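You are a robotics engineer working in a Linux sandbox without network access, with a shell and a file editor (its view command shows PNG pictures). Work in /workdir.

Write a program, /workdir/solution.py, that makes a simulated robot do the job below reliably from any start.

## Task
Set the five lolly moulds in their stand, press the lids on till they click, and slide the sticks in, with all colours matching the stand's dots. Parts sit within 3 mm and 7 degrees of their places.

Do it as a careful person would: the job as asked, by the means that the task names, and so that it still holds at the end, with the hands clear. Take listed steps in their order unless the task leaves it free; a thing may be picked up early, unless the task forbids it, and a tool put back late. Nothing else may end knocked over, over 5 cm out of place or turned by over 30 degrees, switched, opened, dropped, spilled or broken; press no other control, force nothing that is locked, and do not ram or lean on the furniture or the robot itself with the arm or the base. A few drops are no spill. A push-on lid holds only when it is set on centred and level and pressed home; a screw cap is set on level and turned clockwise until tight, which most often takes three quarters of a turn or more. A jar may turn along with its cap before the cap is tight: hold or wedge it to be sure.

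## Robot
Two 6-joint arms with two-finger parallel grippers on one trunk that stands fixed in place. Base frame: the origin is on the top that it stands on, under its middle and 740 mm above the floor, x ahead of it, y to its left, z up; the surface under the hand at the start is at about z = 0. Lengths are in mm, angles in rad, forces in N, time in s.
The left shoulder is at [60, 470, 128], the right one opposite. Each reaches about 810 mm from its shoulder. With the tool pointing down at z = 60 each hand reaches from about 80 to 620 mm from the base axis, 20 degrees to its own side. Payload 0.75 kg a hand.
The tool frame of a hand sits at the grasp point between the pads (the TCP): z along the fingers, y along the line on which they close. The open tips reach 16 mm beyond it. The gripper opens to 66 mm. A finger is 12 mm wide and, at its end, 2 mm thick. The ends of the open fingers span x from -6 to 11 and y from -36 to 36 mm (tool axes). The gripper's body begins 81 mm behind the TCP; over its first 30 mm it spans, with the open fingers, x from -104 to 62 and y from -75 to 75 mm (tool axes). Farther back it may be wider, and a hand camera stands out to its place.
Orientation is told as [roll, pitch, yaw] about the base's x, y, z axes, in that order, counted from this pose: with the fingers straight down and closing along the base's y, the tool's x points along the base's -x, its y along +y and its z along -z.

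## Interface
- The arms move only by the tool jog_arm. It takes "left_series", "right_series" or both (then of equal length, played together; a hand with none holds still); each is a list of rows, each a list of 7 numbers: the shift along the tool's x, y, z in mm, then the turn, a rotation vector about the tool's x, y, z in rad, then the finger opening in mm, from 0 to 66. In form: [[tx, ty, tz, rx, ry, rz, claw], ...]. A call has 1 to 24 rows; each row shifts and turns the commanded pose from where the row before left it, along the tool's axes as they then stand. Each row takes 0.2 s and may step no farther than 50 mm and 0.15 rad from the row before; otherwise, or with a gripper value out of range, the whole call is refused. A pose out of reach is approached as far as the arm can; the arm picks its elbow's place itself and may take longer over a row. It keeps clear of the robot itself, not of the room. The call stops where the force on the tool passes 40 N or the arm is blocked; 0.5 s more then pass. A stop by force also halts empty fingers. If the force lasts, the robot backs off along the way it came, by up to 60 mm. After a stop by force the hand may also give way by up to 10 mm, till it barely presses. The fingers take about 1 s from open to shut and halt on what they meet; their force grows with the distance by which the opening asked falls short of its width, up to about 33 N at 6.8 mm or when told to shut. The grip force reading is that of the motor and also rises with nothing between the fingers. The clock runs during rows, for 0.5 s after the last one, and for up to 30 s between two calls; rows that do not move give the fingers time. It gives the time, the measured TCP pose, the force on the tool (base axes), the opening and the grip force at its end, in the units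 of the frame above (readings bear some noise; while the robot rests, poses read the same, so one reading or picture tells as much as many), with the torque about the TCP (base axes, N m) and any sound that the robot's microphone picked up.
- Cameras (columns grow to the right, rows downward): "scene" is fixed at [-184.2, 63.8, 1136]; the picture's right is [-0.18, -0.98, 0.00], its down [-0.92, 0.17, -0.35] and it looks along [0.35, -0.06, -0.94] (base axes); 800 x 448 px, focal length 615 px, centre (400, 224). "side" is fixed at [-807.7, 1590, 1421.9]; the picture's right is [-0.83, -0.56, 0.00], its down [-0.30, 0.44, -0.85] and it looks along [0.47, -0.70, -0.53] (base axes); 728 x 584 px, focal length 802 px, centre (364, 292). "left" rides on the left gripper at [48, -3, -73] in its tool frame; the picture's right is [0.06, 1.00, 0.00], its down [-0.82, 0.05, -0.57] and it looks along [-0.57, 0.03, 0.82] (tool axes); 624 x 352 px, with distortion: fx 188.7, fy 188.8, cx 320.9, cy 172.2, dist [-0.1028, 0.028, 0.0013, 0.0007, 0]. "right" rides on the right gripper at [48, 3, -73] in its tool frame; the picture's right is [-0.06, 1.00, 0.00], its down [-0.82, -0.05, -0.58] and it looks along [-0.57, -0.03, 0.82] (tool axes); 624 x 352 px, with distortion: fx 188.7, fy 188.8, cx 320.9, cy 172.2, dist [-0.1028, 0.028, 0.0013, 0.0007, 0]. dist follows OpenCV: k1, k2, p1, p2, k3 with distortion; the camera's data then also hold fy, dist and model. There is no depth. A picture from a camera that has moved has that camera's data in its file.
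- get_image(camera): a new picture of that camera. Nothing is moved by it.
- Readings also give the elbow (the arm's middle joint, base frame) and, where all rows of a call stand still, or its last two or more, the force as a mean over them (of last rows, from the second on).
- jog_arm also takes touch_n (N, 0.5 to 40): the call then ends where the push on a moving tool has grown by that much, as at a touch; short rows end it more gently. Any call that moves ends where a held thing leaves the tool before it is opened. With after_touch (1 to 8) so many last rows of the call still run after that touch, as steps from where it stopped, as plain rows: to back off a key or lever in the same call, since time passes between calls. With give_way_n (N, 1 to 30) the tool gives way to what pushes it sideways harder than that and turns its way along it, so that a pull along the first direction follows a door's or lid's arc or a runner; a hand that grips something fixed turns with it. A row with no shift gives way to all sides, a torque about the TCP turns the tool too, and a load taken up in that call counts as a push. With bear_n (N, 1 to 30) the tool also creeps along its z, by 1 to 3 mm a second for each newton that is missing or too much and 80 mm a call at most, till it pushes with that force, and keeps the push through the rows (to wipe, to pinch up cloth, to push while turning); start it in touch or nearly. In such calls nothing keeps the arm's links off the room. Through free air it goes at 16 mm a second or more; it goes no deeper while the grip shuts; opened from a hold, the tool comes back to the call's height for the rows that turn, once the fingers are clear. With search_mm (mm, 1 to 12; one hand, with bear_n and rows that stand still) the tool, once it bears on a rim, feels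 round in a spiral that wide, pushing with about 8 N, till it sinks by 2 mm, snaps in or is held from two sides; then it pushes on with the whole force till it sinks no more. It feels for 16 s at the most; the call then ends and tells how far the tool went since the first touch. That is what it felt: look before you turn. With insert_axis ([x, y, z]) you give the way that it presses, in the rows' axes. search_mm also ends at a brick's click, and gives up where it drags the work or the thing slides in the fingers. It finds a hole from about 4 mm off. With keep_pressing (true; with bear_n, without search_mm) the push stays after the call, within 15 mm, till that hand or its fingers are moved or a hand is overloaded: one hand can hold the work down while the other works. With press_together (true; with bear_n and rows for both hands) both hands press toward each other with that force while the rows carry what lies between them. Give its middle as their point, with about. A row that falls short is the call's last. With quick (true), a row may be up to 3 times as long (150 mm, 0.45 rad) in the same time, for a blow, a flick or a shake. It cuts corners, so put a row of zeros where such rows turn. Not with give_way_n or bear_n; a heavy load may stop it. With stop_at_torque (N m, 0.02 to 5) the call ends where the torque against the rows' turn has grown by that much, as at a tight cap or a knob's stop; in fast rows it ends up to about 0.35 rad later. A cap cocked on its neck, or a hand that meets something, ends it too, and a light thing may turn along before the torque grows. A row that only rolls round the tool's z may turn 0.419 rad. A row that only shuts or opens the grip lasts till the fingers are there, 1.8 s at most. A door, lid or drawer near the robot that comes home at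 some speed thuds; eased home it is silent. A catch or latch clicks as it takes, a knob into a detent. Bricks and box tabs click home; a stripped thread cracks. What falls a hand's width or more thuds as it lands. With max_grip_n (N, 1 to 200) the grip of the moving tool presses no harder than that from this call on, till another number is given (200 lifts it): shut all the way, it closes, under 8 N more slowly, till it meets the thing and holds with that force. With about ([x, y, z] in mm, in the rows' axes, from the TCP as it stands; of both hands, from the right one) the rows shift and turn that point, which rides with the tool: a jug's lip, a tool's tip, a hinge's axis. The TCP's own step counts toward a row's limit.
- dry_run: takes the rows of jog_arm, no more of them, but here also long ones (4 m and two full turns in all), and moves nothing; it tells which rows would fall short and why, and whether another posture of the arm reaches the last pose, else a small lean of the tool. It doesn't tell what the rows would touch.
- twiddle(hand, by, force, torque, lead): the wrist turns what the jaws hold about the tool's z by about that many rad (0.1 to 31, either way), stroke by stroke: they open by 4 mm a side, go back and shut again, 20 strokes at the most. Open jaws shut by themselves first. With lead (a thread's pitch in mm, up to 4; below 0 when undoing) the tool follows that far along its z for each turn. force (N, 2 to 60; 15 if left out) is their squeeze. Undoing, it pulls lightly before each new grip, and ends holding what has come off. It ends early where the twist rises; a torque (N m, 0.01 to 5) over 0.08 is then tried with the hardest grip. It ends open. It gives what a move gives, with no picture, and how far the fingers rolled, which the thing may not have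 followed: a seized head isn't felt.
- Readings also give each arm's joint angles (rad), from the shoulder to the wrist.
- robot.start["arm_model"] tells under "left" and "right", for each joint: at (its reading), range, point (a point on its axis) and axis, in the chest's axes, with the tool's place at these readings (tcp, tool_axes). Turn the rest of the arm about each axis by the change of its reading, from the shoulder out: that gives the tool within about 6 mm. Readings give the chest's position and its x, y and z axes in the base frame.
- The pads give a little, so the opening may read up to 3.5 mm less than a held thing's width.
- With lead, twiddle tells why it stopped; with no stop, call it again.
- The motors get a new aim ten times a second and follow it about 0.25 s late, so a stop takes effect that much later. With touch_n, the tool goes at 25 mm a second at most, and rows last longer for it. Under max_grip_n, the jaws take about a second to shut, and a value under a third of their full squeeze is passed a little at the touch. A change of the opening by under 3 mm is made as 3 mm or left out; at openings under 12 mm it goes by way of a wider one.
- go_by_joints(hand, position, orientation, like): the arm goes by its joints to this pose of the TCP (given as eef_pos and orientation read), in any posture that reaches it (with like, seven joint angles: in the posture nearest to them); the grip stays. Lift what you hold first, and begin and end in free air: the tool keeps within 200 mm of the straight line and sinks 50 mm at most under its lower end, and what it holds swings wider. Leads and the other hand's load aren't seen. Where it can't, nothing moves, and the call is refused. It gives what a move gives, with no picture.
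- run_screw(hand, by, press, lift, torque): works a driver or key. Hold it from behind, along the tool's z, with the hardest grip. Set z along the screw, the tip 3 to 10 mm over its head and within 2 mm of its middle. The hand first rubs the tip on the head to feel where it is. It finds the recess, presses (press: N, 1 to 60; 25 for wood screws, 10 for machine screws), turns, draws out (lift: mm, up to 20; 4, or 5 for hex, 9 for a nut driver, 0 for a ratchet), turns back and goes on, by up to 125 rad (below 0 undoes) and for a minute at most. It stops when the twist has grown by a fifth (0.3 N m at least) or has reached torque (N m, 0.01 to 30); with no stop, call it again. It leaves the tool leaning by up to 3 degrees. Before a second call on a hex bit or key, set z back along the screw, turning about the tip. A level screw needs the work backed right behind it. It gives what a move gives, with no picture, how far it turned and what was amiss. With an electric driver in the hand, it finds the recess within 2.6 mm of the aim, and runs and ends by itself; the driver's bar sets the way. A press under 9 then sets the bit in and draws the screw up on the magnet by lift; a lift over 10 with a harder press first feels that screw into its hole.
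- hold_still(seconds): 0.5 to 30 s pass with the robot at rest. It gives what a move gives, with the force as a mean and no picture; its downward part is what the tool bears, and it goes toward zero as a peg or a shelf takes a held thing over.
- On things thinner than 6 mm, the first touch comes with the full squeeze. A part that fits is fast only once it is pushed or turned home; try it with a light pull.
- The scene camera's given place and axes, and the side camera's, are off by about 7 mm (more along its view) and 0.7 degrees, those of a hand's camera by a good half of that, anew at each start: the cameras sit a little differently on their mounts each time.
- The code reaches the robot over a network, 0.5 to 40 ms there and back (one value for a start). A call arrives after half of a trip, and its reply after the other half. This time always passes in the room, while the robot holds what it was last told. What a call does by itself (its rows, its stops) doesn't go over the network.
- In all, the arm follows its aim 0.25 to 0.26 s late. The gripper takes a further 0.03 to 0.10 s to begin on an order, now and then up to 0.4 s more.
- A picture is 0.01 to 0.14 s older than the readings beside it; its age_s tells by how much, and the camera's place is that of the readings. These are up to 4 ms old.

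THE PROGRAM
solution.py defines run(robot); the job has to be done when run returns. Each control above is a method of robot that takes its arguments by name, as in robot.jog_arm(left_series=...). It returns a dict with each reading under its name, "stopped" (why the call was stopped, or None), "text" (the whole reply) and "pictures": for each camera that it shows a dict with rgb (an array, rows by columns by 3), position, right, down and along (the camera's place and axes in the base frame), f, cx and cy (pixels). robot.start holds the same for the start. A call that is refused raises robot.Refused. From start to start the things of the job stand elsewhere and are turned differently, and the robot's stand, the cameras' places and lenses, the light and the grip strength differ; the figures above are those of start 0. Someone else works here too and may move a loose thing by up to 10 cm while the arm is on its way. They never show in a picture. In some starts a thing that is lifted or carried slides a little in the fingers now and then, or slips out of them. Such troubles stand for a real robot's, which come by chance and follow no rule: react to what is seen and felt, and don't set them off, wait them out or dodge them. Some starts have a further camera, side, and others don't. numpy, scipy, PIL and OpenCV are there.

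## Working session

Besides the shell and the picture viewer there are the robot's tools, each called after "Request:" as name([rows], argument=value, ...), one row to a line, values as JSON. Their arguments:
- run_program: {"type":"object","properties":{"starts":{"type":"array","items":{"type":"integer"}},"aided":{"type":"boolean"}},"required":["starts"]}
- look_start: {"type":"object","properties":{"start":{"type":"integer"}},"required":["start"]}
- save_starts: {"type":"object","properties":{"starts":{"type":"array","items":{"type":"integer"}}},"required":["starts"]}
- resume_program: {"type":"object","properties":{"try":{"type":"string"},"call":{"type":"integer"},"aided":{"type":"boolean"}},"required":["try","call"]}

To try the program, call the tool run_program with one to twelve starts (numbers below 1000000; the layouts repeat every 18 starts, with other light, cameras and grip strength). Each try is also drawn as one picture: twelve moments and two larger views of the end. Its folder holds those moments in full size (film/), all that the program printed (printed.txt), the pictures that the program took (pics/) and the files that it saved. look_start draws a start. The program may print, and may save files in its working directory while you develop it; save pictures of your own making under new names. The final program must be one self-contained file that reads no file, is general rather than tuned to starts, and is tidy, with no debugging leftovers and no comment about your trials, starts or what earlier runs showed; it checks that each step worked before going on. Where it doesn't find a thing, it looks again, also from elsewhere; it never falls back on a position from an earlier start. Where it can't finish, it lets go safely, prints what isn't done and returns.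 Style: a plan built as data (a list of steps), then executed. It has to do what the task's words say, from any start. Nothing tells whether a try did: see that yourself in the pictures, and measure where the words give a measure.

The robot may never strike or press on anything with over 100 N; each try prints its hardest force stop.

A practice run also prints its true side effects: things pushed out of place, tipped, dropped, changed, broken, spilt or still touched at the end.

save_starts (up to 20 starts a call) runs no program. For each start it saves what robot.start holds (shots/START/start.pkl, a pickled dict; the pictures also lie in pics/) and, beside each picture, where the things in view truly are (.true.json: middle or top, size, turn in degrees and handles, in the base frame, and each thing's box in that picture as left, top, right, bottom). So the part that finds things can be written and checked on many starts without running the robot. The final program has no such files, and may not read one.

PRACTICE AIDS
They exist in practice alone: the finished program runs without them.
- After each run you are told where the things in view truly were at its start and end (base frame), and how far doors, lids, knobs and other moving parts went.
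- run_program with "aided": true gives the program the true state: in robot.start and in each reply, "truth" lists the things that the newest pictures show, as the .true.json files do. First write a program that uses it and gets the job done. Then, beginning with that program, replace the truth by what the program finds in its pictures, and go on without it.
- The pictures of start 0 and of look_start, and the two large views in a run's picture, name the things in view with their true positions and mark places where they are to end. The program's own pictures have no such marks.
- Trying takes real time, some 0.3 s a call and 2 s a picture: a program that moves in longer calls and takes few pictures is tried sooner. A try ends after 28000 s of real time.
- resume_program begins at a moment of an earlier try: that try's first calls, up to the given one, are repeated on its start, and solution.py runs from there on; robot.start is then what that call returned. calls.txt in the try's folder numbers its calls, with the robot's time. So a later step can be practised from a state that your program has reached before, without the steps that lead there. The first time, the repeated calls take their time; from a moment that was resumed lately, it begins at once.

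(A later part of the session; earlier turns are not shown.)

Request:
run_program(starts=[100,101,102,103,104,105,106,107,108,109,110,111])

```text
start 100: the program ran to its end; ended at 784 s after 661 calls; force stops 0; side effects: none; picture: runs/038_start100/film.png
truly, at the start (base frame, mm): lolly mould middle [151.0, -50.0, 12.0], turned 113.0 degrees; lolly stick middle [406.0, -528.0, 58.0], turned -98.0 degrees; lolly mould middle [284.0, -62.0, 12.0], turned 99.0 degrees; lolly stick middle [420.0, -427.0, 58.0], turned -98.0 degrees; lolly mould middle [411.0, -173.0, 12.0], turned 69.0 degrees; lolly stick middle [401.0, -562.0, 58.0], turned -98.0 degrees; lolly mould middle [194.0, 87.0, 12.0], turned 117.0 degrees; lolly stick middle [411.0, -495.0, 58.0], turned -98.0 degrees; lolly mould middle [385.0, -22.0, 12.0], turned 109.0 degrees; lolly stick middle [415.0, -461.0, 58.0], turned -98.0 degrees; mould lid middle [311.0, -566.0, 9.0], turned -1.0 degrees; mould lid middle [189.0, -369.0, 9.0], turned 70.0 degrees; mould lid middle [402.0, -364.0, 9.0], turned -120.0 degrees; mould lid middle [246.0, -536.0, 9.0], turned 126.0 degrees; mould lid middle [113.0, -605.0, 9.0], turned -56.0 degrees; ice block middle [420.0, 510.0, 44.0], turned -90.0 degrees
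truly, at the end (base frame, mm): lolly mould middle [306.0, -315.0, 57.0], turned 90.0 degrees; lolly stick middle [306.0, -164.0, 98.0], turned -90.0 degrees; lolly mould middle [306.0, -266.0, 57.0], turned 90.0 degrees; lolly stick middle [306.0, -215.0, 98.0], turned -90.0 degrees; lolly mould middle [306.0, -164.0, 57.0], turned 90.0 degrees; lolly stick middle [305.0, -266.0, 98.0], turned -90.0 degrees; lolly mould middle [306.0, -364.0, 57.0], turned 90.0 degrees; lolly stick middle [306.0, -315.0, 98.0], turned -90.0 degrees; lolly mould middle [306.0, -215.0, 57.0], turned 90.0 degrees; lolly stick middle [305.0, -364.0, 98.0], turned -91.0 degrees; mould lid middle [306.0, -164.0, 103.0], turned -90.0 degrees; mould lid middle [306.0, -215.0, 103.0], turned 90.0 degrees; mould lid middle [306.0, -266.0, 103.0], turned 90.0 degrees; mould lid middle [306.0, -315.0, 103.0], turned 90.0 degrees; mould lid middle [306.0, -364.0, 103.0], turned 90.0 degrees; short divider middle [349.0, 275.0, 35.0], turned -90.0 degrees
set lid 3 on its mould: the yellow lid is not where it was
All five lolly moulds stand in their places with lids clicked on and sticks in.

start 101: the program ran to its end; ended at 759 s after 611 calls; force stops 0; side effects: none; picture: runs/038_start101/film.png
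truly, at the start (base frame, mm): lolly mould middle [217.0, 33.0, 12.0], turned 77.0 degrees; lolly stick middle [327.0, -437.0, 58.0], turned -82.0 degrees; lolly mould middle [299.0, 56.0, 12.0], turned 83.0 degrees; lolly stick middle [313.0, -336.0, 58.0], turned -82.0 degrees; lolly mould middle [409.0, -42.0, 12.0], turned 79.0 degrees; lolly stick middle [331.0, -471.0, 58.0], turned -82.0 degrees; lolly mould middle [235.0, 190.0, 12.0], turned 79.0 degrees; lolly stick middle [322.0, -403.0, 58.0], turned -82.0 degrees; lolly mould middle [410.0, 172.0, 12.0], turned 89.0 degrees; lolly stick middle [318.0, -369.0, 58.0], turned -82.0 degrees; mould lid middle [408.0, -415.0, 9.0], turned 174.0 degrees; mould lid middle [410.0, -271.0, 9.0], turned 65.0 degrees; mould lid middle [186.0, -104.0, 9.0], turned -120.0 degrees; mould lid middle [183.0, -240.0, 9.0], turned 172.0 degrees; mould lid middle [157.0, -343.0, 9.0], turned 124.0 degrees; lolly stand middle [305.0, -165.0, 42.0], turned -90.0 degrees
truly, at the end (base frame, mm): lolly mould middle [306.0, -166.0, 57.0], turned 90.0 degrees; lolly stick middle [306.0, -66.0, 98.0], turned -90.0 degrees; lolly mould middle [306.0, -114.0, 57.0], turned 90.0 degrees; lolly stick middle [306.0, -114.0, 98.0], turned -91.0 degrees; lolly mould middle [306.0, -66.0, 57.0], turned 90.0 degrees; lolly stick middle [306.0, -166.0, 98.0], turned -90.0 degrees; lolly mould middle [306.0, -216.0, 57.0], turned 90.0 degrees; lolly stick middle [306.0, -216.0, 98.0], turned -91.0 degrees; lolly mould middle [306.0, -266.0, 57.0], turned 90.0 degrees; lolly stick middle [306.0, -266.0, 98.0], turned -91.0 degrees; mould lid middle [306.0, -66.0, 103.0], turned -90.0 degrees; mould lid middle [306.0, -114.0, 103.0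], turned -90.0 degrees; mould lid middle [306.0, -166.0, 103.0], turned 90.0 degrees; mould lid middle [306.0, -216.0, 103.0], turned 90.0 degrees; mould lid middle [306.0, -266.0, 103.0], turned 90.0 degrees; stick holder middle [320.0, -404.0, 32.0], turned -82.0 degrees
All five lolly moulds stand in their places with lids clicked on and sticks in.

start 102: the program ran to its end; ended at 751 s after 618 calls; force stops 0; side effects: none; picture: runs/038_start102/film.png
truly, at the start (base frame, mm): lolly mould middle [210.0, 59.0, 12.0], turned 75.0 degrees; lolly stick middle [459.0, -473.0, 58.0], turned -76.0 degrees; lolly mould middle [318.0, 50.0, 12.0], turned 79.0 degrees; lolly stick middle [434.0, -374.0, 58.0], turned -76.0 degrees; lolly mould middle [424.0, 52.0, 12.0], turned 81.0 degrees; lolly stick middle [467.0, -506.0, 58.0], turned -76.0 degrees; lolly mould middle [177.0, 168.0, 12.0], turned 94.0 degrees; lolly stick middle [450.0, -440.0, 58.0], turned -76.0 degrees; lolly mould middle [302.0, 169.0, 12.0], turned 120.0 degrees; lolly stick middle [442.0, -407.0, 58.0], turned -76.0 degrees; mould lid middle [355.0, -373.0, 9.0], turned 118.0 degrees; mould lid middle [266.0, -446.0, 9.0], turned 178.0 degrees; mould lid middle [215.0, -142.0, 9.0], turned 21.0 degrees; mould lid middle [236.0, -239.0, 9.0], turned 22.0 degrees; mould lid middle [145.0, -351.0, 9.0], turned -175.0 degrees; short divider middle [399.0, 375.0, 35.0], turned -90.0 degrees
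truly, at the end (base frame, mm): lolly mould middle [356.0, -164.0, 57.0], turned 90.0 degrees; lolly stick middle [356.0, -65.0, 98.0], turned 90.0 degrees; lolly mould middle [356.0, -114.0, 57.0], turned 90.0 degrees; lolly stick middle [356.0, -114.0, 98.0], turned -90.0 degrees; lolly mould middle [355.0, -65.0, 57.0], turned 90.0 degrees; lolly stick middle [356.0, -164.0, 98.0], turned -90.0 degrees; lolly mould middle [356.0, -215.0, 57.0], turned 90.0 degrees; lolly stick middle [356.0, -215.0, 98.0], turned -89.0 degrees; lolly mould middle [356.0, -264.0, 57.0], turned 90.0 degrees; lolly stick middle [356.0, -265.0, 98.0], turned -90.0 degrees; mould lid middle [355.0, -65.0, 103.0], turned -90.0 degrees; mould lid middle [356.0, -114.0, 103.0], turned 90.0 degrees; mould lid middle [356.0, -164.0, 103.0], turned 90.0 degrees; mould lid middle [356.0, -215.0, 103.0], turned 90.0 degrees; mould lid middle [356.0, -264.0, 103.0], turned 91.0 degrees; bottle cap middle [250.0, 378.0, 8.0], turned -90.0 degrees
All five lolly moulds stand in their places with lids clicked on and sticks in.

start 103: the program ran to its end; ended at 702 s after 577 calls; force stops 0; side effects: none; picture: runs/038_start103/film.png
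truly, at the start (base frame, mm): lolly mould middle [210.0, -27.0, 12.0], turned 119.0 degrees; lolly stick middle [479.0, -381.0, 58.0], turned -85.0 degrees; lolly mould middle [316.0, 53.0, 12.0], turned 88.0 degrees; lolly stick middle [471.0, -280.0, 58.0], turned -85.0 degrees; lolly mould middle [411.0, 51.0, 12.0], turned 102.0 degrees; lolly stick middle [481.0, -415.0, 58.0], turned -85.0 degrees; lolly mould middle [256.0, 190.0, 12.0], turned 115.0 degrees; lolly stick middle [476.0, -347.0, 58.0], turned -85.0 degrees; lolly mould middle [361.0, 163.0, 12.0], turned 91.0 degrees; lolly stick middle [473.0, -314.0, 58.0], turned -85.0 degrees; mould lid middle [244.0, -181.0, 9.0], turned 79.0 degrees; mould lid middle [325.0, -368.0, 9.0], turned -158.0 degrees; mould lid middle [261.0, -501.0, 9.0], turned -26.0 degrees; mould lid middle [461.0, -217.0, 9.0], turned 169.0 degrees; mould lid middle [597.0, -455.0, 9.0], turned 92.0 degrees; short divider middle [399.0, 375.0, 35.0], turned -90.0 degrees
truly, at the end (base frame, mm): lolly mould middle [356.0, -264.0, 57.0], turned 90.0 degrees; lolly stick middle [354.0, -64.0, 98.0], turned 90.0 degrees; lolly mould middle [355.0, -64.0, 57.0], turned 90.0 degrees; lolly stick middle [356.0, -116.0, 98.0], turned -91.0 degrees; lolly mould middle [356.0, -165.0, 57.0], turned 90.0 degrees; lolly stick middle [356.0, -166.0, 98.0], turned -90.0 degrees; lolly mould middle [356.0, -215.0, 57.0], turned 90.0 degrees; lolly stick middle [356.0, -215.0, 98.0], turned -91.0 degrees; lolly mould middle [356.0, -115.0, 57.0], turned 90.0 degrees; lolly stick middle [356.0, -264.0, 98.0], turned -89.0 degrees; mould lid middle [355.0, -64.0, 103.0], turned 90.0 degrees; mould lid middle [356.0, -115.0, 103.0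], turned 90.0 degrees; mould lid middle [356.0, -165.0, 103.0], turned -90.0 degrees; mould lid middle [356.0, -215.0, 103.0], turned 90.0 degrees; mould lid middle [356.0, -264.0, 103.0], turned -89.0 degrees; bottle cap middle [250.0, 378.0, 8.0], turned -90.0 degrees
All five lolly moulds stand in their places with lids clicked on and sticks in.

start 104: the program ran to its end; ended at 717 s after 591 calls; force stops 0; side effects: none; picture: runs/038_start104/film.png
truly, at the start (base frame, mm): lolly mould middle [243.0, 44.0, 12.0], turned 87.0 degrees; lolly stick middle [489.0, -431.0, 58.0], turned -88.0 degrees; lolly mould middle [342.0, 47.0, 12.0], turned 92.0 degrees; lolly stick middle [486.0, -329.0, 58.0], turned -88.0 degrees; lolly mould middle [423.0, 48.0, 12.0], turned 78.0 degrees; lolly stick middle [490.0, -465.0, 58.0], turned -88.0 degrees; lolly mould middle [291.0, 158.0, 12.0], turned 113.0 degrees; lolly stick middle [488.0, -397.0, 58.0], turned -88.0 degrees; lolly mould middle [407.0, 171.0, 12.0], turned 116.0 degrees; lolly stick middle [487.0, -363.0, 58.0], turned -88.0 degrees; mould lid middle [143.0, -200.0, 9.0], turned 163.0 degrees; mould lid middle [236.0, -377.0, 9.0], turned 121.0 degrees; mould lid middle [324.0, -531.0, 9.0], turned 133.0 degrees; mould lid middle [171.0, -58.0, 9.0], turned 38.0 degrees; mould lid middle [465.0, -192.0, 9.0], turned -135.0 degrees; short divider middle [399.0, 375.0, 35.0], turned -90.0 degrees
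truly, at the end (base frame, mm): lolly mould middle [356.0, -165.0, 57.0], turned 90.0 degrees; lolly stick middle [354.0, -66.0, 98.0], turned 91.0 degrees; lolly mould middle [356.0, -116.0, 57.0], turned 90.0 degrees; lolly stick middle [356.0, -115.0, 98.0], turned -90.0 degrees; lolly mould middle [354.0, -66.0, 57.0], turned 90.0 degrees; lolly stick middle [356.0, -165.0, 98.0], turned -90.0 degrees; lolly mould middle [356.0, -215.0, 57.0], turned 90.0 degrees; lolly stick middle [356.0, -214.0, 98.0], turned -90.0 degrees; lolly mould middle [356.0, -265.0, 57.0], turned 90.0 degrees; lolly stick middle [356.0, -265.0, 98.0], turned -90.0 degrees; mould lid middle [354.0, -66.0, 103.0], turned 90.0 degrees; mould lid middle [356.0, -116.0, 103.0], turned 90.0 degrees; mould lid middle [356.0, -165.0, 103.0], turned 90.0 degrees; mould lid middle [356.0, -215.0, 103.0], turned 90.0 degrees; mould lid middle [356.0, -265.0, 103.0], turned -90.0 degrees; bottle cap middle [250.0, 378.0, 8.0], turned -90.0 degrees
All five lolly moulds stand in their places with lids clicked on and sticks in.

start 105: the program ran to its end; ended at 819 s after 685 calls; force stops 0; side effects: none; picture: runs/038_start105/film.png
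truly, at the start (base frame, mm): lolly mould middle [207.0, -154.0, 12.0], turned 84.0 degrees; lolly stick middle [427.0, -549.0, 58.0], turned -71.0 degrees; lolly mould middle [306.0, -47.0, 12.0], turned 91.0 degrees; lolly stick middle [394.0, -453.0, 58.0], turned -71.0 degrees; lolly mould middle [432.0, -124.0, 12.0], turned 84.0 degrees; lolly stick middle [438.0, -581.0, 58.0], turned -71.0 degrees; lolly mould middle [229.0, 73.0, 12.0], turned 112.0 degrees; lolly stick middle [416.0, -517.0, 58.0], turned -71.0 degrees; lolly mould middle [382.0, 41.0, 12.0], turned 111.0 degrees; lolly stick middle [405.0, -485.0, 58.0], turned -71.0 degrees; mould lid middle [195.0, -296.0, 9.0], turned -119.0 degrees; mould lid middle [399.0, -323.0, 9.0], turned -155.0 degrees; mould lid middle [18.0, -339.0, 9.0], turned -165.0 degrees; mould lid middle [273.0, -552.0, 9.0], turned 178.0 degrees; mould lid middle [1.0, -589.0, 9.0], turned -96.0 degrees; ice block middle [420.0, 510.0, 44.0], turned -90.0 degrees
truly, at the end (base frame, mm): lolly mould middle [306.0, -164.0, 57.0], turned 90.0 degrees; lolly stick middle [306.0, -164.0, 98.0], turned -91.0 degrees; lolly mould middle [306.0, -265.0, 57.0], turned 90.0 degrees; lolly stick middle [306.0, -214.0, 98.0], turned -91.0 degrees; lolly mould middle [306.0, -214.0, 57.0], turned 90.0 degrees; lolly stick middle [306.0, -264.0, 99.0], turned -90.0 degrees; lolly mould middle [306.0, -364.0, 57.0], turned 90.0 degrees; lolly stick middle [306.0, -314.0, 98.0], turned -90.0 degrees; lolly mould middle [306.0, -315.0, 57.0], turned 90.0 degrees; lolly stick middle [306.0, -364.0, 98.0], turned -90.0 degrees; mould lid middle [306.0, -164.0, 103.0], turned -90.0 degrees; mould lid middle [306.0, -214.0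, 103.0], turned -90.0 degrees; mould lid middle [306.0, -264.0, 104.0], turned 90.0 degrees; mould lid middle [306.0, -315.0, 103.0], turned -90.0 degrees; mould lid middle [306.0, -364.0, 103.0], turned -90.0 degrees; short divider middle [349.0, 275.0, 35.0], turned -90.0 degrees
set lid 4 on its mould: the green lid is not where it was
All five lolly moulds stand in their places with lids clicked on and sticks in.

start 106: the program ran to its end; ended at 767 s after 619 calls; force stops 0; side effects: none; picture: runs/038_start106/film.png
truly, at the start (base frame, mm): lolly mould middle [155.0, -70.0, 12.0], turned 121.0 degrees; lolly stick middle [410.0, -519.0, 58.0], turned -74.0 degrees; lolly mould middle [251.0, -78.0, 12.0], turned 79.0 degrees; lolly stick middle [381.0, -421.0, 58.0], turned -74.0 degrees; lolly mould middle [436.0, -15.0, 12.0], turned 82.0 degrees; lolly stick middle [419.0, -552.0, 58.0], turned -74.0 degrees; lolly mould middle [291.0, 143.0, 12.0], turned 87.0 degrees; lolly stick middle [400.0, -487.0, 58.0], turned -74.0 degrees; lolly mould middle [390.0, 109.0, 12.0], turned 84.0 degrees; lolly stick middle [391.0, -454.0, 58.0], turned -74.0 degrees; mould lid middle [172.0, -324.0, 9.0], turned -144.0 degrees; mould lid middle [284.0, -429.0, 9.0], turned -17.0 degrees; mould lid middle [448.0, -189.0, 9.0], turned 1.0 degrees; mould lid middle [239.0, -260.0, 9.0], turned 2.0 degrees; mould lid middle [238.0, -338.0, 9.0], turned -6.0 degrees; ice block middle [470.0, 560.0, 44.0], turned -90.0 degrees
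truly, at the end (base frame, mm): lolly mould middle [356.0, -315.0, 57.0], turned 90.0 degrees; lolly stick middle [356.0, -114.0, 98.0], turned -90.0 degrees; lolly mould middle [355.0, -165.0, 57.0], turned 90.0 degrees; lolly stick middle [355.0, -166.0, 99.0], turned -90.0 degrees; lolly mould middle [356.0, -114.0, 57.0], turned 90.0 degrees; lolly stick middle [355.0, -214.0, 98.0], turned -91.0 degrees; lolly mould middle [356.0, -265.0, 57.0], turned 90.0 degrees; lolly stick middle [356.0, -265.0, 98.0], turned -91.0 degrees; lolly mould middle [355.0, -215.0, 57.0], turned 89.0 degrees; lolly stick middle [356.0, -315.0, 98.0], turned -92.0 degrees; mould lid middle [356.0, -114.0, 103.0], turned -90.0 degrees; mould lid middle [355.0, -166.0, 104.0], turned 90.0 degrees; mould lid middle [355.0, -215.0, 103.0], turned -91.0 degrees; mould lid middle [356.0, -265.0, 103.0], turned 90.0 degrees; mould lid middle [356.0, -315.0, 103.0], turned -90.0 degrees; short divider middle [399.0, 325.0, 35.0], turned -90.0 degrees
All five lolly moulds stand in their places with lids clicked on and sticks in.

start 107: the program ran to its end; ended at 729 s after 602 calls; force stops 0; side effects: none; picture: runs/038_start107/film.png
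truly, at the start (base frame, mm): lolly mould middle [237.0, -24.0, 12.0], turned 90.0 degrees; lolly stick middle [409.0, -519.0, 58.0], turned -93.0 degrees; lolly mould middle [321.0, -10.0, 12.0], turned 90.0 degrees; lolly stick middle [414.0, -417.0, 58.0], turned -93.0 degrees; lolly mould middle [419.0, -15.0, 12.0], turned 103.0 degrees; lolly stick middle [408.0, -553.0, 58.0], turned -93.0 degrees; lolly mould middle [270.0, 143.0, 12.0], turned 108.0 degrees; lolly stick middle [411.0, -485.0, 58.0], turned -93.0 degrees; lolly mould middle [503.0, 114.0, 12.0], turned 53.0 degrees; lolly stick middle [412.0, -451.0, 58.0], turned -93.0 degrees; mould lid middle [225.0, -321.0, 9.0], turned -100.0 degrees; mould lid middle [463.0, -260.0, 9.0], turned -73.0 degrees; mould lid middle [243.0, -492.0, 9.0], turned -79.0 degrees; mould lid middle [208.0, -171.0, 9.0], turned -134.0 degrees; mould lid middle [512.0, -507.0, 9.0], turned -92.0 degrees; ice block middle [470.0, 560.0, 44.0], turned -90.0 degrees
truly, at the end (base frame, mm): lolly mould middle [356.0, -264.0, 57.0], turned 90.0 degrees; lolly stick middle [356.0, -114.0, 98.0], turned -91.0 degrees; lolly mould middle [356.0, -165.0, 57.0], turned 90.0 degrees; lolly stick middle [356.0, -165.0, 98.0], turned -91.0 degrees; lolly mould middle [356.0, -114.0, 57.0], turned 90.0 degrees; lolly stick middle [356.0, -214.0, 98.0], turned -90.0 degrees; lolly mould middle [355.0, -314.0, 57.0], turned 90.0 degrees; lolly stick middle [356.0, -264.0, 98.0], turned -90.0 degrees; lolly mould middle [356.0, -214.0, 57.0], turned 90.0 degrees; lolly stick middle [355.0, -314.0, 98.0], turned -91.0 degrees; mould lid middle [356.0, -114.0, 103.0], turned 90.0 degrees; mould lid middle [356.0, -165.0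, 103.0], turned 90.0 degrees; mould lid middle [356.0, -214.0, 103.0], turned -90.0 degrees; mould lid middle [356.0, -264.0, 103.0], turned -90.0 degrees; mould lid middle [355.0, -314.0, 103.0], turned -91.0 degrees; bottle cap middle [250.0, 328.0, 8.0], turned -90.0 degrees
All five lolly moulds stand in their places with lids clicked on and sticks in.

start 108: the program ran to its end; ended at 729 s after 598 calls; force stops 0; side effects: none; picture: runs/038_start108/film.png
truly, at the start (base frame, mm): lolly mould middle [106.0, -95.0, 12.0], turned 76.0 degrees; lolly stick middle [373.0, -506.0, 58.0], turned -78.0 degrees; lolly mould middle [195.0, -32.0, 12.0], turned 108.0 degrees; lolly stick middle [352.0, -407.0, 58.0], turned -78.0 degrees; lolly mould middle [321.0, 4.0, 12.0], turned 96.0 degrees; lolly stick middle [380.0, -540.0, 58.0], turned -78.0 degrees; lolly mould middle [156.0, 126.0, 12.0], turned 69.0 degrees; lolly stick middle [366.0, -473.0, 58.0], turned -78.0 degrees; lolly mould middle [421.0, 129.0, 12.0], turned 109.0 degrees; lolly stick middle [359.0, -440.0, 58.0], turned -78.0 degrees; mould lid middle [201.0, -474.0, 9.0], turned -90.0 degrees; mould lid middle [198.0, -352.0, 9.0], turned 31.0 degrees; mould lid middle [404.0, -147.0, 9.0], turned -155.0 degrees; mould lid middle [159.0, -200.0, 9.0], turned 34.0 degrees; mould lid middle [80.0, -284.0, 9.0], turned 68.0 degrees; ice block middle [420.0, 560.0, 44.0], turned -90.0 degrees
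truly, at the end (base frame, mm): lolly mould middle [306.0, -114.0, 57.0], turned 90.0 degrees; lolly stick middle [306.0, -114.0, 98.0], turned -89.0 degrees; lolly mould middle [306.0, -265.0, 57.0], turned 90.0 degrees; lolly stick middle [305.0, -164.0, 98.0], turned -90.0 degrees; lolly mould middle [306.0, -164.0, 57.0], turned 90.0 degrees; lolly stick middle [306.0, -216.0, 98.0], turned -89.0 degrees; lolly mould middle [306.0, -215.0, 57.0], turned 90.0 degrees; lolly stick middle [306.0, -265.0, 98.0], turned -90.0 degrees; lolly mould middle [306.0, -314.0, 57.0], turned 90.0 degrees; lolly stick middle [306.0, -314.0, 98.0], turned -89.0 degrees; mould lid middle [306.0, -114.0, 103.0], turned -90.0 degrees; mould lid middle [306.0, -164.0, 103.0], turned -90.0 degrees; mould lid middle [306.0, -215.0, 103.0], turned 90.0 degrees; mould lid middle [306.0, -265.0, 103.0], turned 90.0 degrees; mould lid middle [306.0, -314.0, 103.0], turned 90.0 degrees; short divider middle [349.0, 325.0, 35.0], turned -90.0 degrees
All five lolly moulds stand in their places with lids clicked on and sticks in.

start 109: the program ran to its end; ended at 723 s after 600 calls; force stops 0; side effects: none; picture: runs/038_start109/film.png
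truly, at the start (base frame, mm): lolly mould middle [113.0, -11.0, 12.0], turned 102.0 degrees; lolly stick middle [442.0, -525.0, 58.0], turned -92.0 degrees; lolly mould middle [301.0, -6.0, 12.0], turned 97.0 degrees; lolly stick middle [445.0, -423.0, 58.0], turned -92.0 degrees; lolly mould middle [416.0, 24.0, 12.0], turned 110.0 degrees; lolly stick middle [441.0, -559.0, 58.0], turned -92.0 degrees; lolly mould middle [242.0, 122.0, 12.0], turned 54.0 degrees; lolly stick middle [443.0, -491.0, 58.0], turned -92.0 degrees; lolly mould middle [356.0, 138.0, 12.0], turned 116.0 degrees; lolly stick middle [444.0, -457.0, 58.0], turned -92.0 degrees; mould lid middle [184.0, -184.0, 9.0], turned -67.0 degrees; mould lid middle [411.0, -301.0, 9.0], turned 139.0 degrees; mould lid middle [428.0, -150.0, 9.0], turned -109.0 degrees; mould lid middle [363.0, -496.0, 9.0], turned 137.0 degrees; mould lid middle [262.0, -496.0, 9.0], turned 142.0 degrees; ice block middle [420.0, 560.0, 44.0], turned -90.0 degrees
truly, at the end (base frame, mm): lolly mould middle [306.0, -115.0, 57.0], turned 90.0 degrees; lolly stick middle [306.0, -115.0, 98.0], turned -90.0 degrees; lolly mould middle [306.0, -165.0, 57.0], turned 90.0 degrees; lolly stick middle [306.0, -165.0, 98.0], turned -90.0 degrees; lolly mould middle [306.0, -215.0, 57.0], turned 90.0 degrees; lolly stick middle [306.0, -214.0, 98.0], turned -90.0 degrees; lolly mould middle [305.0, -265.0, 57.0], turned 90.0 degrees; lolly stick middle [306.0, -266.0, 98.0], turned -91.0 degrees; lolly mould middle [306.0, -315.0, 57.0], turned 90.0 degrees; lolly stick middle [306.0, -316.0, 98.0], turned -90.0 degrees; mould lid middle [306.0, -115.0, 103.0], turned 90.0 degrees; mould lid middle [306.0, -165.0,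 103.0], turned 90.0 degrees; mould lid middle [306.0, -215.0, 103.0], turned -90.0 degrees; mould lid middle [305.0, -265.0, 103.0], turned -90.0 degrees; mould lid middle [306.0, -315.0, 103.0], turned 90.0 degrees; short divider middle [349.0, 325.0, 35.0], turned -90.0 degrees
All five lolly moulds stand in their places with lids clicked on and sticks in.

start 110: the program ran to its end; ended at 719 s after 594 calls; force stops 0; side effects: none; picture: runs/038_start110/film.png
truly, at the start (base frame, mm): lolly mould middle [158.0, 31.0, 12.0], turned 115.0 degrees; lolly stick middle [411.0, -345.0, 58.0], turned -86.0 degrees; lolly mould middle [264.0, 55.0, 12.0], turned 94.0 degrees; lolly stick middle [405.0, -243.0, 58.0], turned -86.0 degrees; lolly mould middle [415.0, 57.0, 12.0], turned 75.0 degrees; lolly stick middle [414.0, -379.0, 58.0], turned -86.0 degrees; lolly mould middle [168.0, 172.0, 12.0], turned 90.0 degrees; lolly stick middle [409.0, -311.0, 58.0], turned -86.0 degrees; lolly mould middle [338.0, 187.0, 12.0], turned 81.0 degrees; lolly stick middle [407.0, -277.0, 58.0], turned -86.0 degrees; mould lid middle [338.0, -482.0, 9.0], turned 143.0 degrees; mould lid middle [180.0, -264.0, 9.0], turned 52.0 degrees; mould lid middle [116.0, -177.0, 9.0], turned 143.0 degrees; mould lid middle [179.0, -71.0, 9.0], turned -141.0 degrees; mould lid middle [244.0, -382.0, 9.0], turned -151.0 degrees; stick holder middle [409.0, -311.0, 32.0], turned -86.0 degrees
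truly, at the end (base frame, mm): lolly mould middle [306.0, -265.0, 57.0], turned 90.0 degrees; lolly stick middle [306.0, -64.0, 98.0], turned -90.0 degrees; lolly mould middle [306.0, -115.0, 57.0], turned 90.0 degrees; lolly stick middle [306.0, -116.0, 98.0], turned -90.0 degrees; lolly mould middle [306.0, -64.0, 57.0], turned 90.0 degrees; lolly stick middle [306.0, -166.0, 98.0], turned -90.0 degrees; lolly mould middle [306.0, -215.0, 57.0], turned 90.0 degrees; lolly stick middle [306.0, -216.0, 98.0], turned -90.0 degrees; lolly mould middle [306.0, -165.0, 57.0], turned 90.0 degrees; lolly stick middle [306.0, -266.0, 98.0], turned -90.0 degrees; mould lid middle [306.0, -64.0, 103.0], turned -90.0 degrees; mould lid middle [306.0, -115.0, 103.0], turned 90.0 degrees; mould lid middle [306.0, -165.0, 103.0], turned 90.0 degrees; mould lid middle [306.0, -215.0, 103.0], turned 90.0 degrees; mould lid middle [306.0, -265.0, 103.0], turned -90.0 degrees; short divider middle [349.0, 375.0, 35.0], turned -90.0 degrees
All five lolly moulds stand in their places with lids clicked on and sticks in.

start 111: the program ran to its end; ended at 760 s after 625 calls; force stops 0; side effects: none; picture: runs/038_start111/film.png
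truly, at the start (base frame, mm): lolly mould middle [173.0, -82.0, 12.0], turned 125.0 degrees; lolly stick middle [390.0, -456.0, 58.0], turned -92.0 degrees; lolly mould middle [295.0, 46.0, 12.0], turned 110.0 degrees; lolly stick middle [393.0, -354.0, 58.0], turned -92.0 degrees; lolly mould middle [418.0, -30.0, 12.0], turned 77.0 degrees; lolly stick middle [389.0, -490.0, 58.0], turned -92.0 degrees; lolly mould middle [199.0, 115.0, 12.0], turned 74.0 degrees; lolly stick middle [391.0, -422.0, 58.0], turned -92.0 degrees; lolly mould middle [412.0, 113.0, 12.0], turned 122.0 degrees; lolly stick middle [392.0, -388.0, 58.0], turned -92.0 degrees; mould lid middle [555.0, -455.0, 9.0], turned 39.0 degrees; mould lid middle [406.0, -276.0, 9.0], turned 82.0 degrees; mould lid middle [274.0, -435.0, 9.0], turned 93.0 degrees; mould lid middle [237.0, -502.0, 9.0], turned 15.0 degrees; mould lid middle [72.0, -220.0, 9.0], turned 26.0 degrees; short divider middle [349.0, 375.0, 35.0], turned -90.0 degrees
truly, at the end (base frame, mm): lolly mould middle [305.0, -165.0, 57.0], turned 90.0 degrees; lolly stick middle [305.0, -64.0, 98.0], turned -89.0 degrees; lolly mould middle [305.0, -115.0, 57.0], turned 90.0 degrees; lolly stick middle [304.0, -116.0, 98.0], turned -90.0 degrees; lolly mould middle [305.0, -64.0, 57.0], turned 90.0 degrees; lolly stick middle [305.0, -165.0, 98.0], turned -90.0 degrees; lolly mould middle [306.0, -215.0, 57.0], turned 90.0 degrees; lolly stick middle [305.0, -215.0, 98.0], turned -90.0 degrees; lolly mould middle [305.0, -265.0, 57.0], turned 90.0 degrees; lolly stick middle [306.0, -265.0, 98.0], turned -90.0 degrees; mould lid middle [305.0, -64.0, 103.0], turned -90.0 degrees; mould lid middle [305.0, -115.0, 103.0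], turned -90.0 degrees; mould lid middle [305.0, -165.0, 103.0], turned -90.0 degrees; mould lid middle [306.0, -215.0, 103.0], turned 90.0 degrees; mould lid middle [305.0, -265.0, 103.0], turned 90.0 degrees; short divider middle [349.0, 375.0, 35.0], turned -90.0 degrees
All five lolly moulds stand in their places with lids clicked on and sticks in.
```

```bash
cd /workdir && ls runs/038_start100 runs/038_start100/film && head -c 700 runs/038_start100/calls.txt && echo && for d in runs/038_start1*; do echo "$d same_file=$(cmp -s $d/solution.py solution.py && echo y || echo n) snap=$(grep -ci snap $d/calls.txt) thud=$(grep -ci thud $d/calls.txt) left=$(grep -c 'held thing' $d/calls.txt) stopped=$(grep -ci 'stopped' $d/calls.txt)"; done
python3 - <<'EOF'
from PIL import Image, ImageDraw
import glob
ds=sorted(glob.glob('/workdir/runs/038_start1*'))
M=Image.new('RGB',(1920,4*380))
for k,d in enumerate(ds):
    im=Image.open(d+'/film.png').convert('RGB')
    M.paste(im.crop((0,620,640,1000)),((k%3)*640,(k//3)*380))
    ImageDraw.Draw(M).text(((k%3)*640+5,(k//3)*380+5),d[-8:],fill='white')
M.save('/workdir/v/final_ends_marked.png')
EOF
```

```text
runs/038_start100:
calls.txt
film
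film.png
pics
printed.txt
solution.py

runs/038_start100/film:
00_0s.png
01_27s.png
02_67s.png
03_89s.png
04_134s.png
05_197s.png
06_244s.png
07_342s.png
08_427s.png
09_530s.png
10_726s.png
11_784s.png
1 0.8 s go_by_joints
2 0.8 s dry_run
3 2.9 s jog_arm
4 3.7 s go_by_joints
5 3.7 s dry_run
6 5.2 s jog_arm
7 5.2 s dry_run
8 7.4 s jog_arm
9 7.4 s get_image
10 7.5 s dry_run
11 9.2 s jog_arm
12 9.2 s get_image
13 9.3 s dry_run
14 13.0 s jog_arm
15 13.1 s get_image
16 13.2 s dry_run
17 16.3 s jog_arm
18 16.3 s get_image
19 16.4 s dry_run
20 19.7 s jog_arm
21 19.7 s get_image
22 19.9 s dry_run
23 23.8 s jog_arm
24 23.8 s get_image
25 23.9 s dry_run
26 27.4 s jog_arm
27 27.5 s get_image
28 27.6 s dry_run
29 31.3 s jog_arm
30 31.3 s get_image
31 31.6 s dry_run
32 33.7 s jog_arm
33 33.8 s dry_run
34 37.5 s jog_arm
35 37.5 s get_image
36 37.6 s dry_run
37 40.4 s jog_arm
38 40.4 s get_image
39 40.5 
runs/038_start100 same_file=y snap=0 thud=0 left=0 stopped=0
runs/038_start101 same_file=y snap=0 thud=0 left=0 stopped=0
runs/038_start102 same_file=y snap=0 thud=0 left=0 stopped=0
runs/038_start103 same_file=y snap=0 thud=0 left=0 stopped=0
runs/038_start104 same_file=y snap=0 thud=0 left=0 stopped=0
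runs/038_start105 same_file=y snap=0 thud=0 left=0 stopped=0
runs/038_start106 same_file=y snap=0 thud=0 left=0 stopped=0
runs/038_start107 same_file=y snap=0 thud=0 left=0 stopped=0
runs/038_start108 same_file=y snap=0 thud=0 left=0 stopped=0
runs/038_start109 same_file=y snap=0 thud=0 left=0 stopped=0
runs/038_start110 same_file=y snap=0 thud=0 left=0 stopped=0
runs/038_start111 same_file=y snap=0 thud=0 left=0 stopped=0
```

```bash
cd /workdir && for d in runs/038_start1*; do echo "$d: $(tr '\n' '|' < $d/printed.txt)"; done; python3 - <<'EOF'
from PIL import Image, ImageDraw
import glob, os
ds=sorted(glob.glob('/workdir/runs/038_start1*'))
print(Image.open(sorted(glob.glob(ds[0]+'/film/11_*'))[0]).size, sorted(os.listdir(ds[0]+'/pics'))[-6:])
M=Image.new('RGB',(3*624,4*352))
for k,d in enumerate(ds):
    f=sorted(glob.glob(d+'/pics/*right*.png'),key=lambda p:int(os.path.basename(p).split('_')[0]))[-1]
    M.paste(Image.open(f).convert('RGB'),((k%3)*624,(k//3)*352))
    ImageDraw.Draw(M).text(((k%3)*624+5,(k//3)*352+335),d[-8:],fill='white')
M.save('/workdir/v/final_hand.png')
N=Image.new('RGB',(4*450,3*450))
for k,d in enumerate(ds):
    im=Image.open(glob.glob(d+'/film/11_*')[0]).convert('RGB'); w,h=im.size
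    c=im.crop((int(w*0.36),int(h*0.22),int(w*0.36)+int(h*0.45),int(h*0.22)+int(h*0.45))).resize((450,450),Image.LANCZOS)
    N.paste(c,((k%4)*450,(k//4)*450)); ImageDraw.Draw(N).text(((k%4)*450+5,(k//4)*450+5),d[-8:],fill='white')
N.save('/workdir/v/final_scene.png')
EOF
```

```text
runs/038_start100: set lid 3 on its mould: the yellow lid is not where it was|All five lolly moulds stand in their places with lids clicked on and sticks in.|
runs/038_start101: All five lolly moulds stand in their places with lids clicked on and sticks in.|
runs/038_start102: All five lolly moulds stand in their places with lids clicked on and sticks in.|
runs/038_start103: All five lolly moulds stand in their places with lids clicked on and sticks in.|
runs/038_start104: All five lolly moulds stand in their places with lids clicked on and sticks in.|
runs/038_start105: set lid 4 on its mould: the green lid is not where it was|All five lolly moulds stand in their places with lids clicked on and sticks in.|
runs/038_start106: All five lolly moulds stand in their places with lids clicked on and sticks in.|
runs/038_start107: All five lolly moulds stand in their places with lids clicked on and sticks in.|
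runs/038_start108: All five lolly moulds stand in their places with lids clicked on and sticks in.|
runs/038_start109: All five lolly moulds stand in their places with lids clicked on and sticks in.|
runs/038_start110: All five lolly moulds stand in their places with lids clicked on and sticks in.|
runs/038_start111: All five lolly moulds stand in their places with lids clicked on and sticks in.|
(640, 400) ['687_right.json', '687_right.png', '694_right.json', '694_right.png', '708_right.json', '708_right.png']
```

View /workdir/v/final_hand.png

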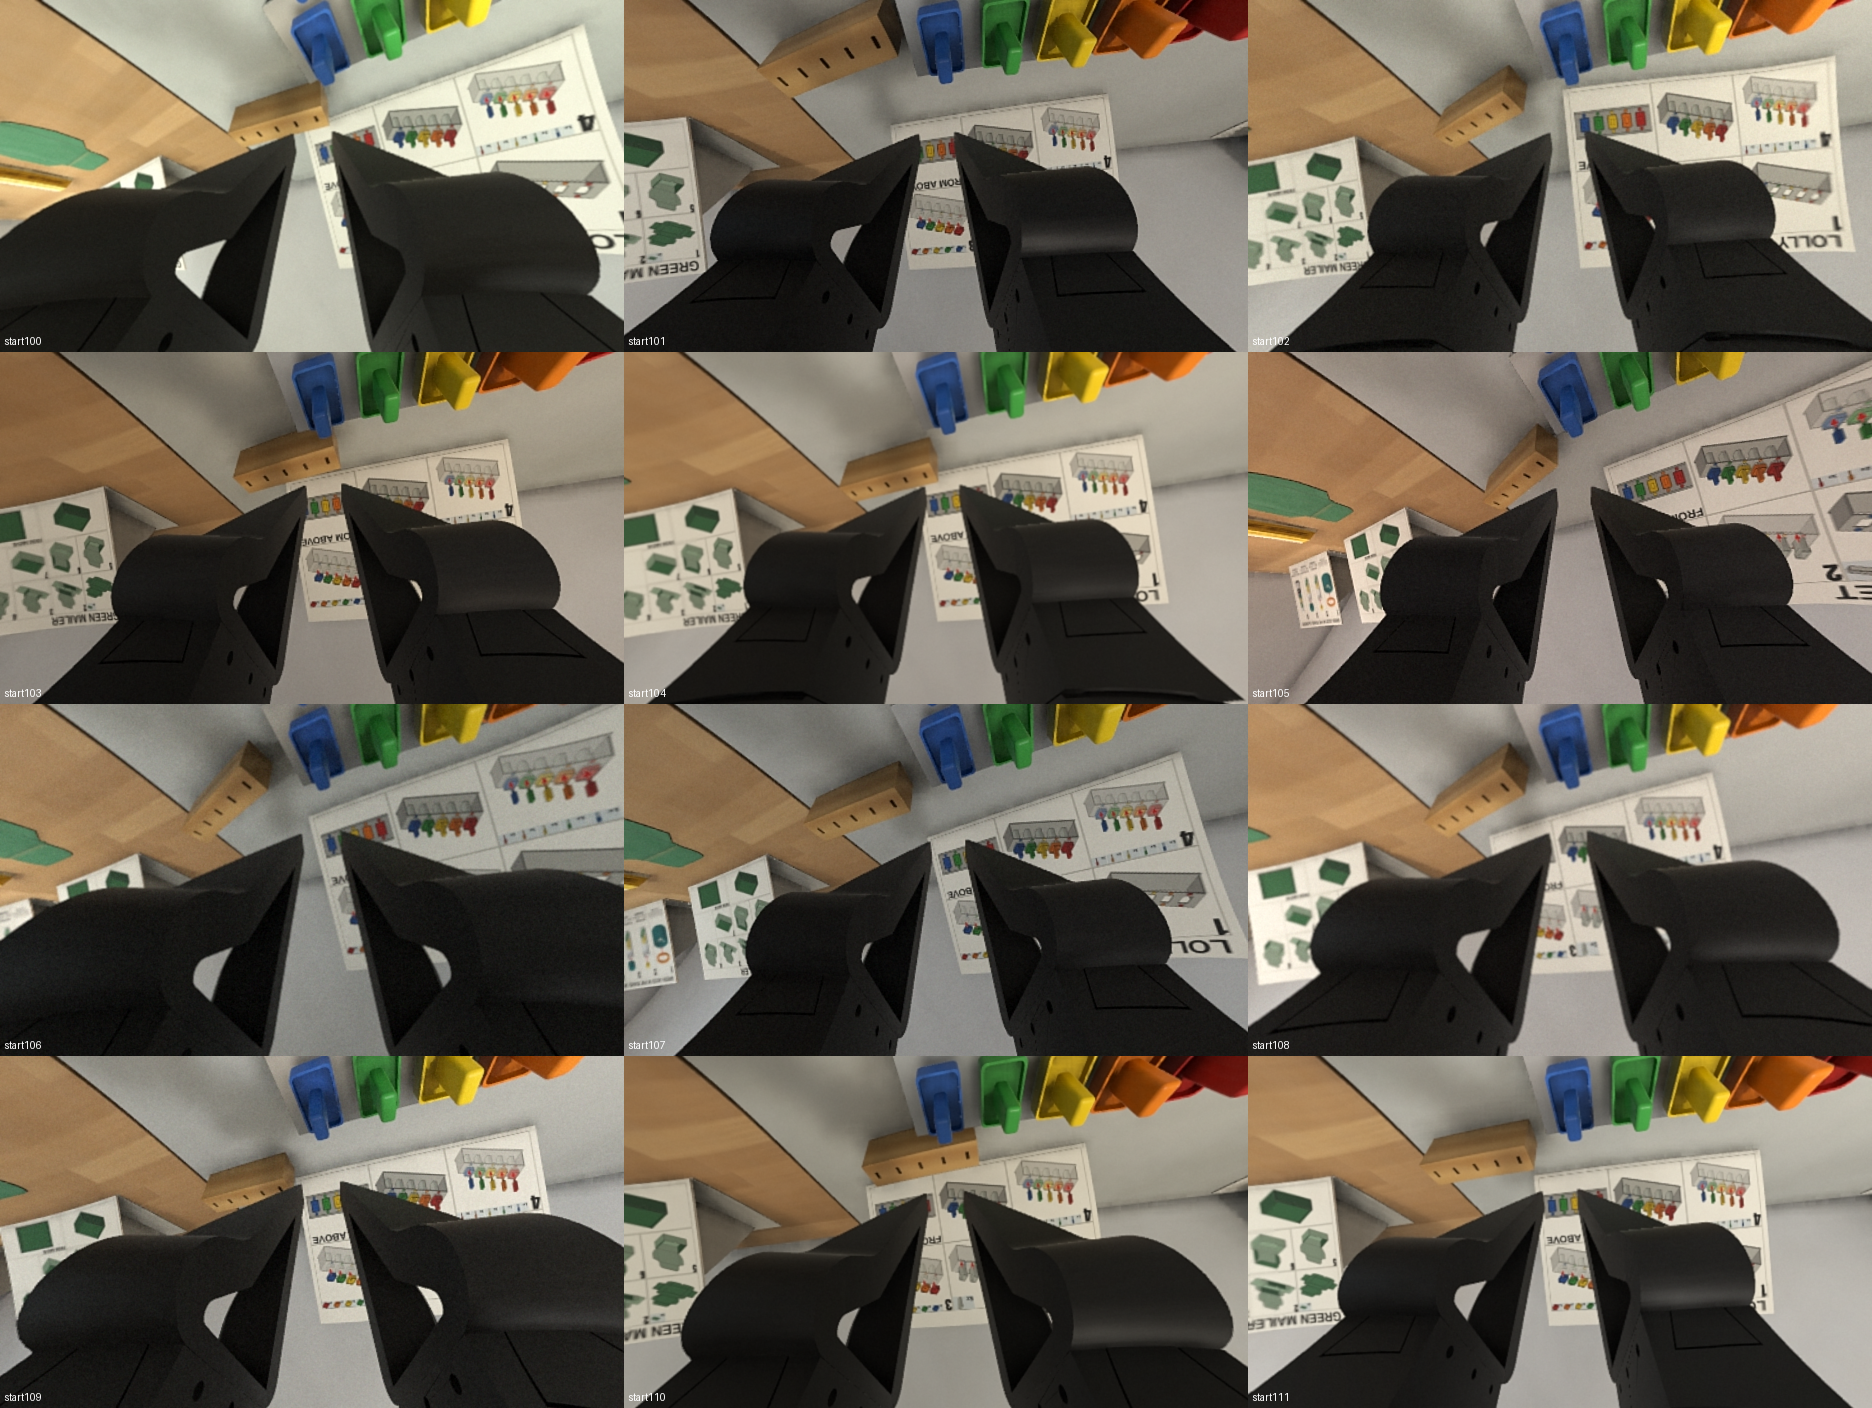

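View /workdir/v/final_scene.png

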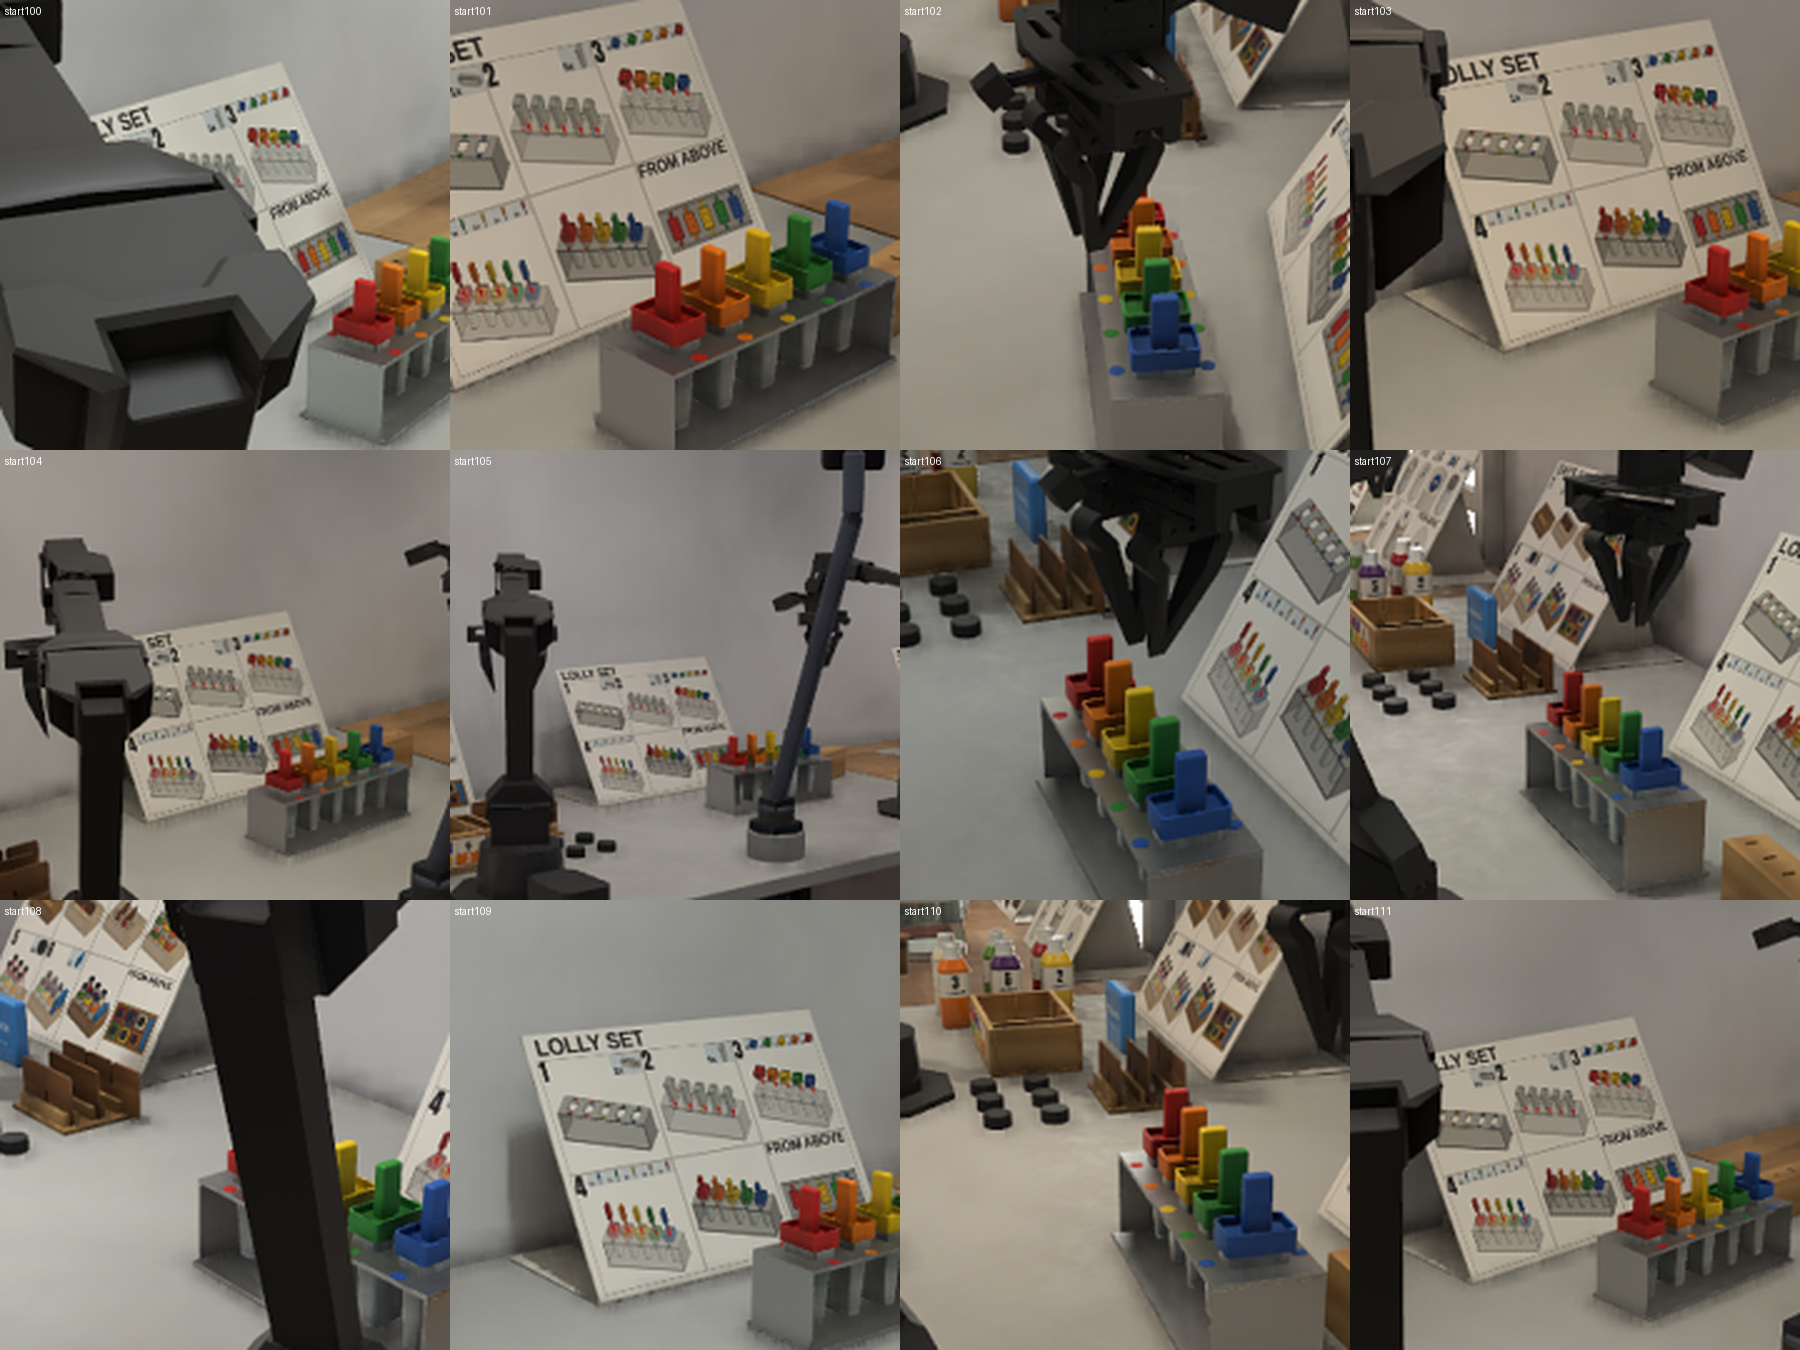

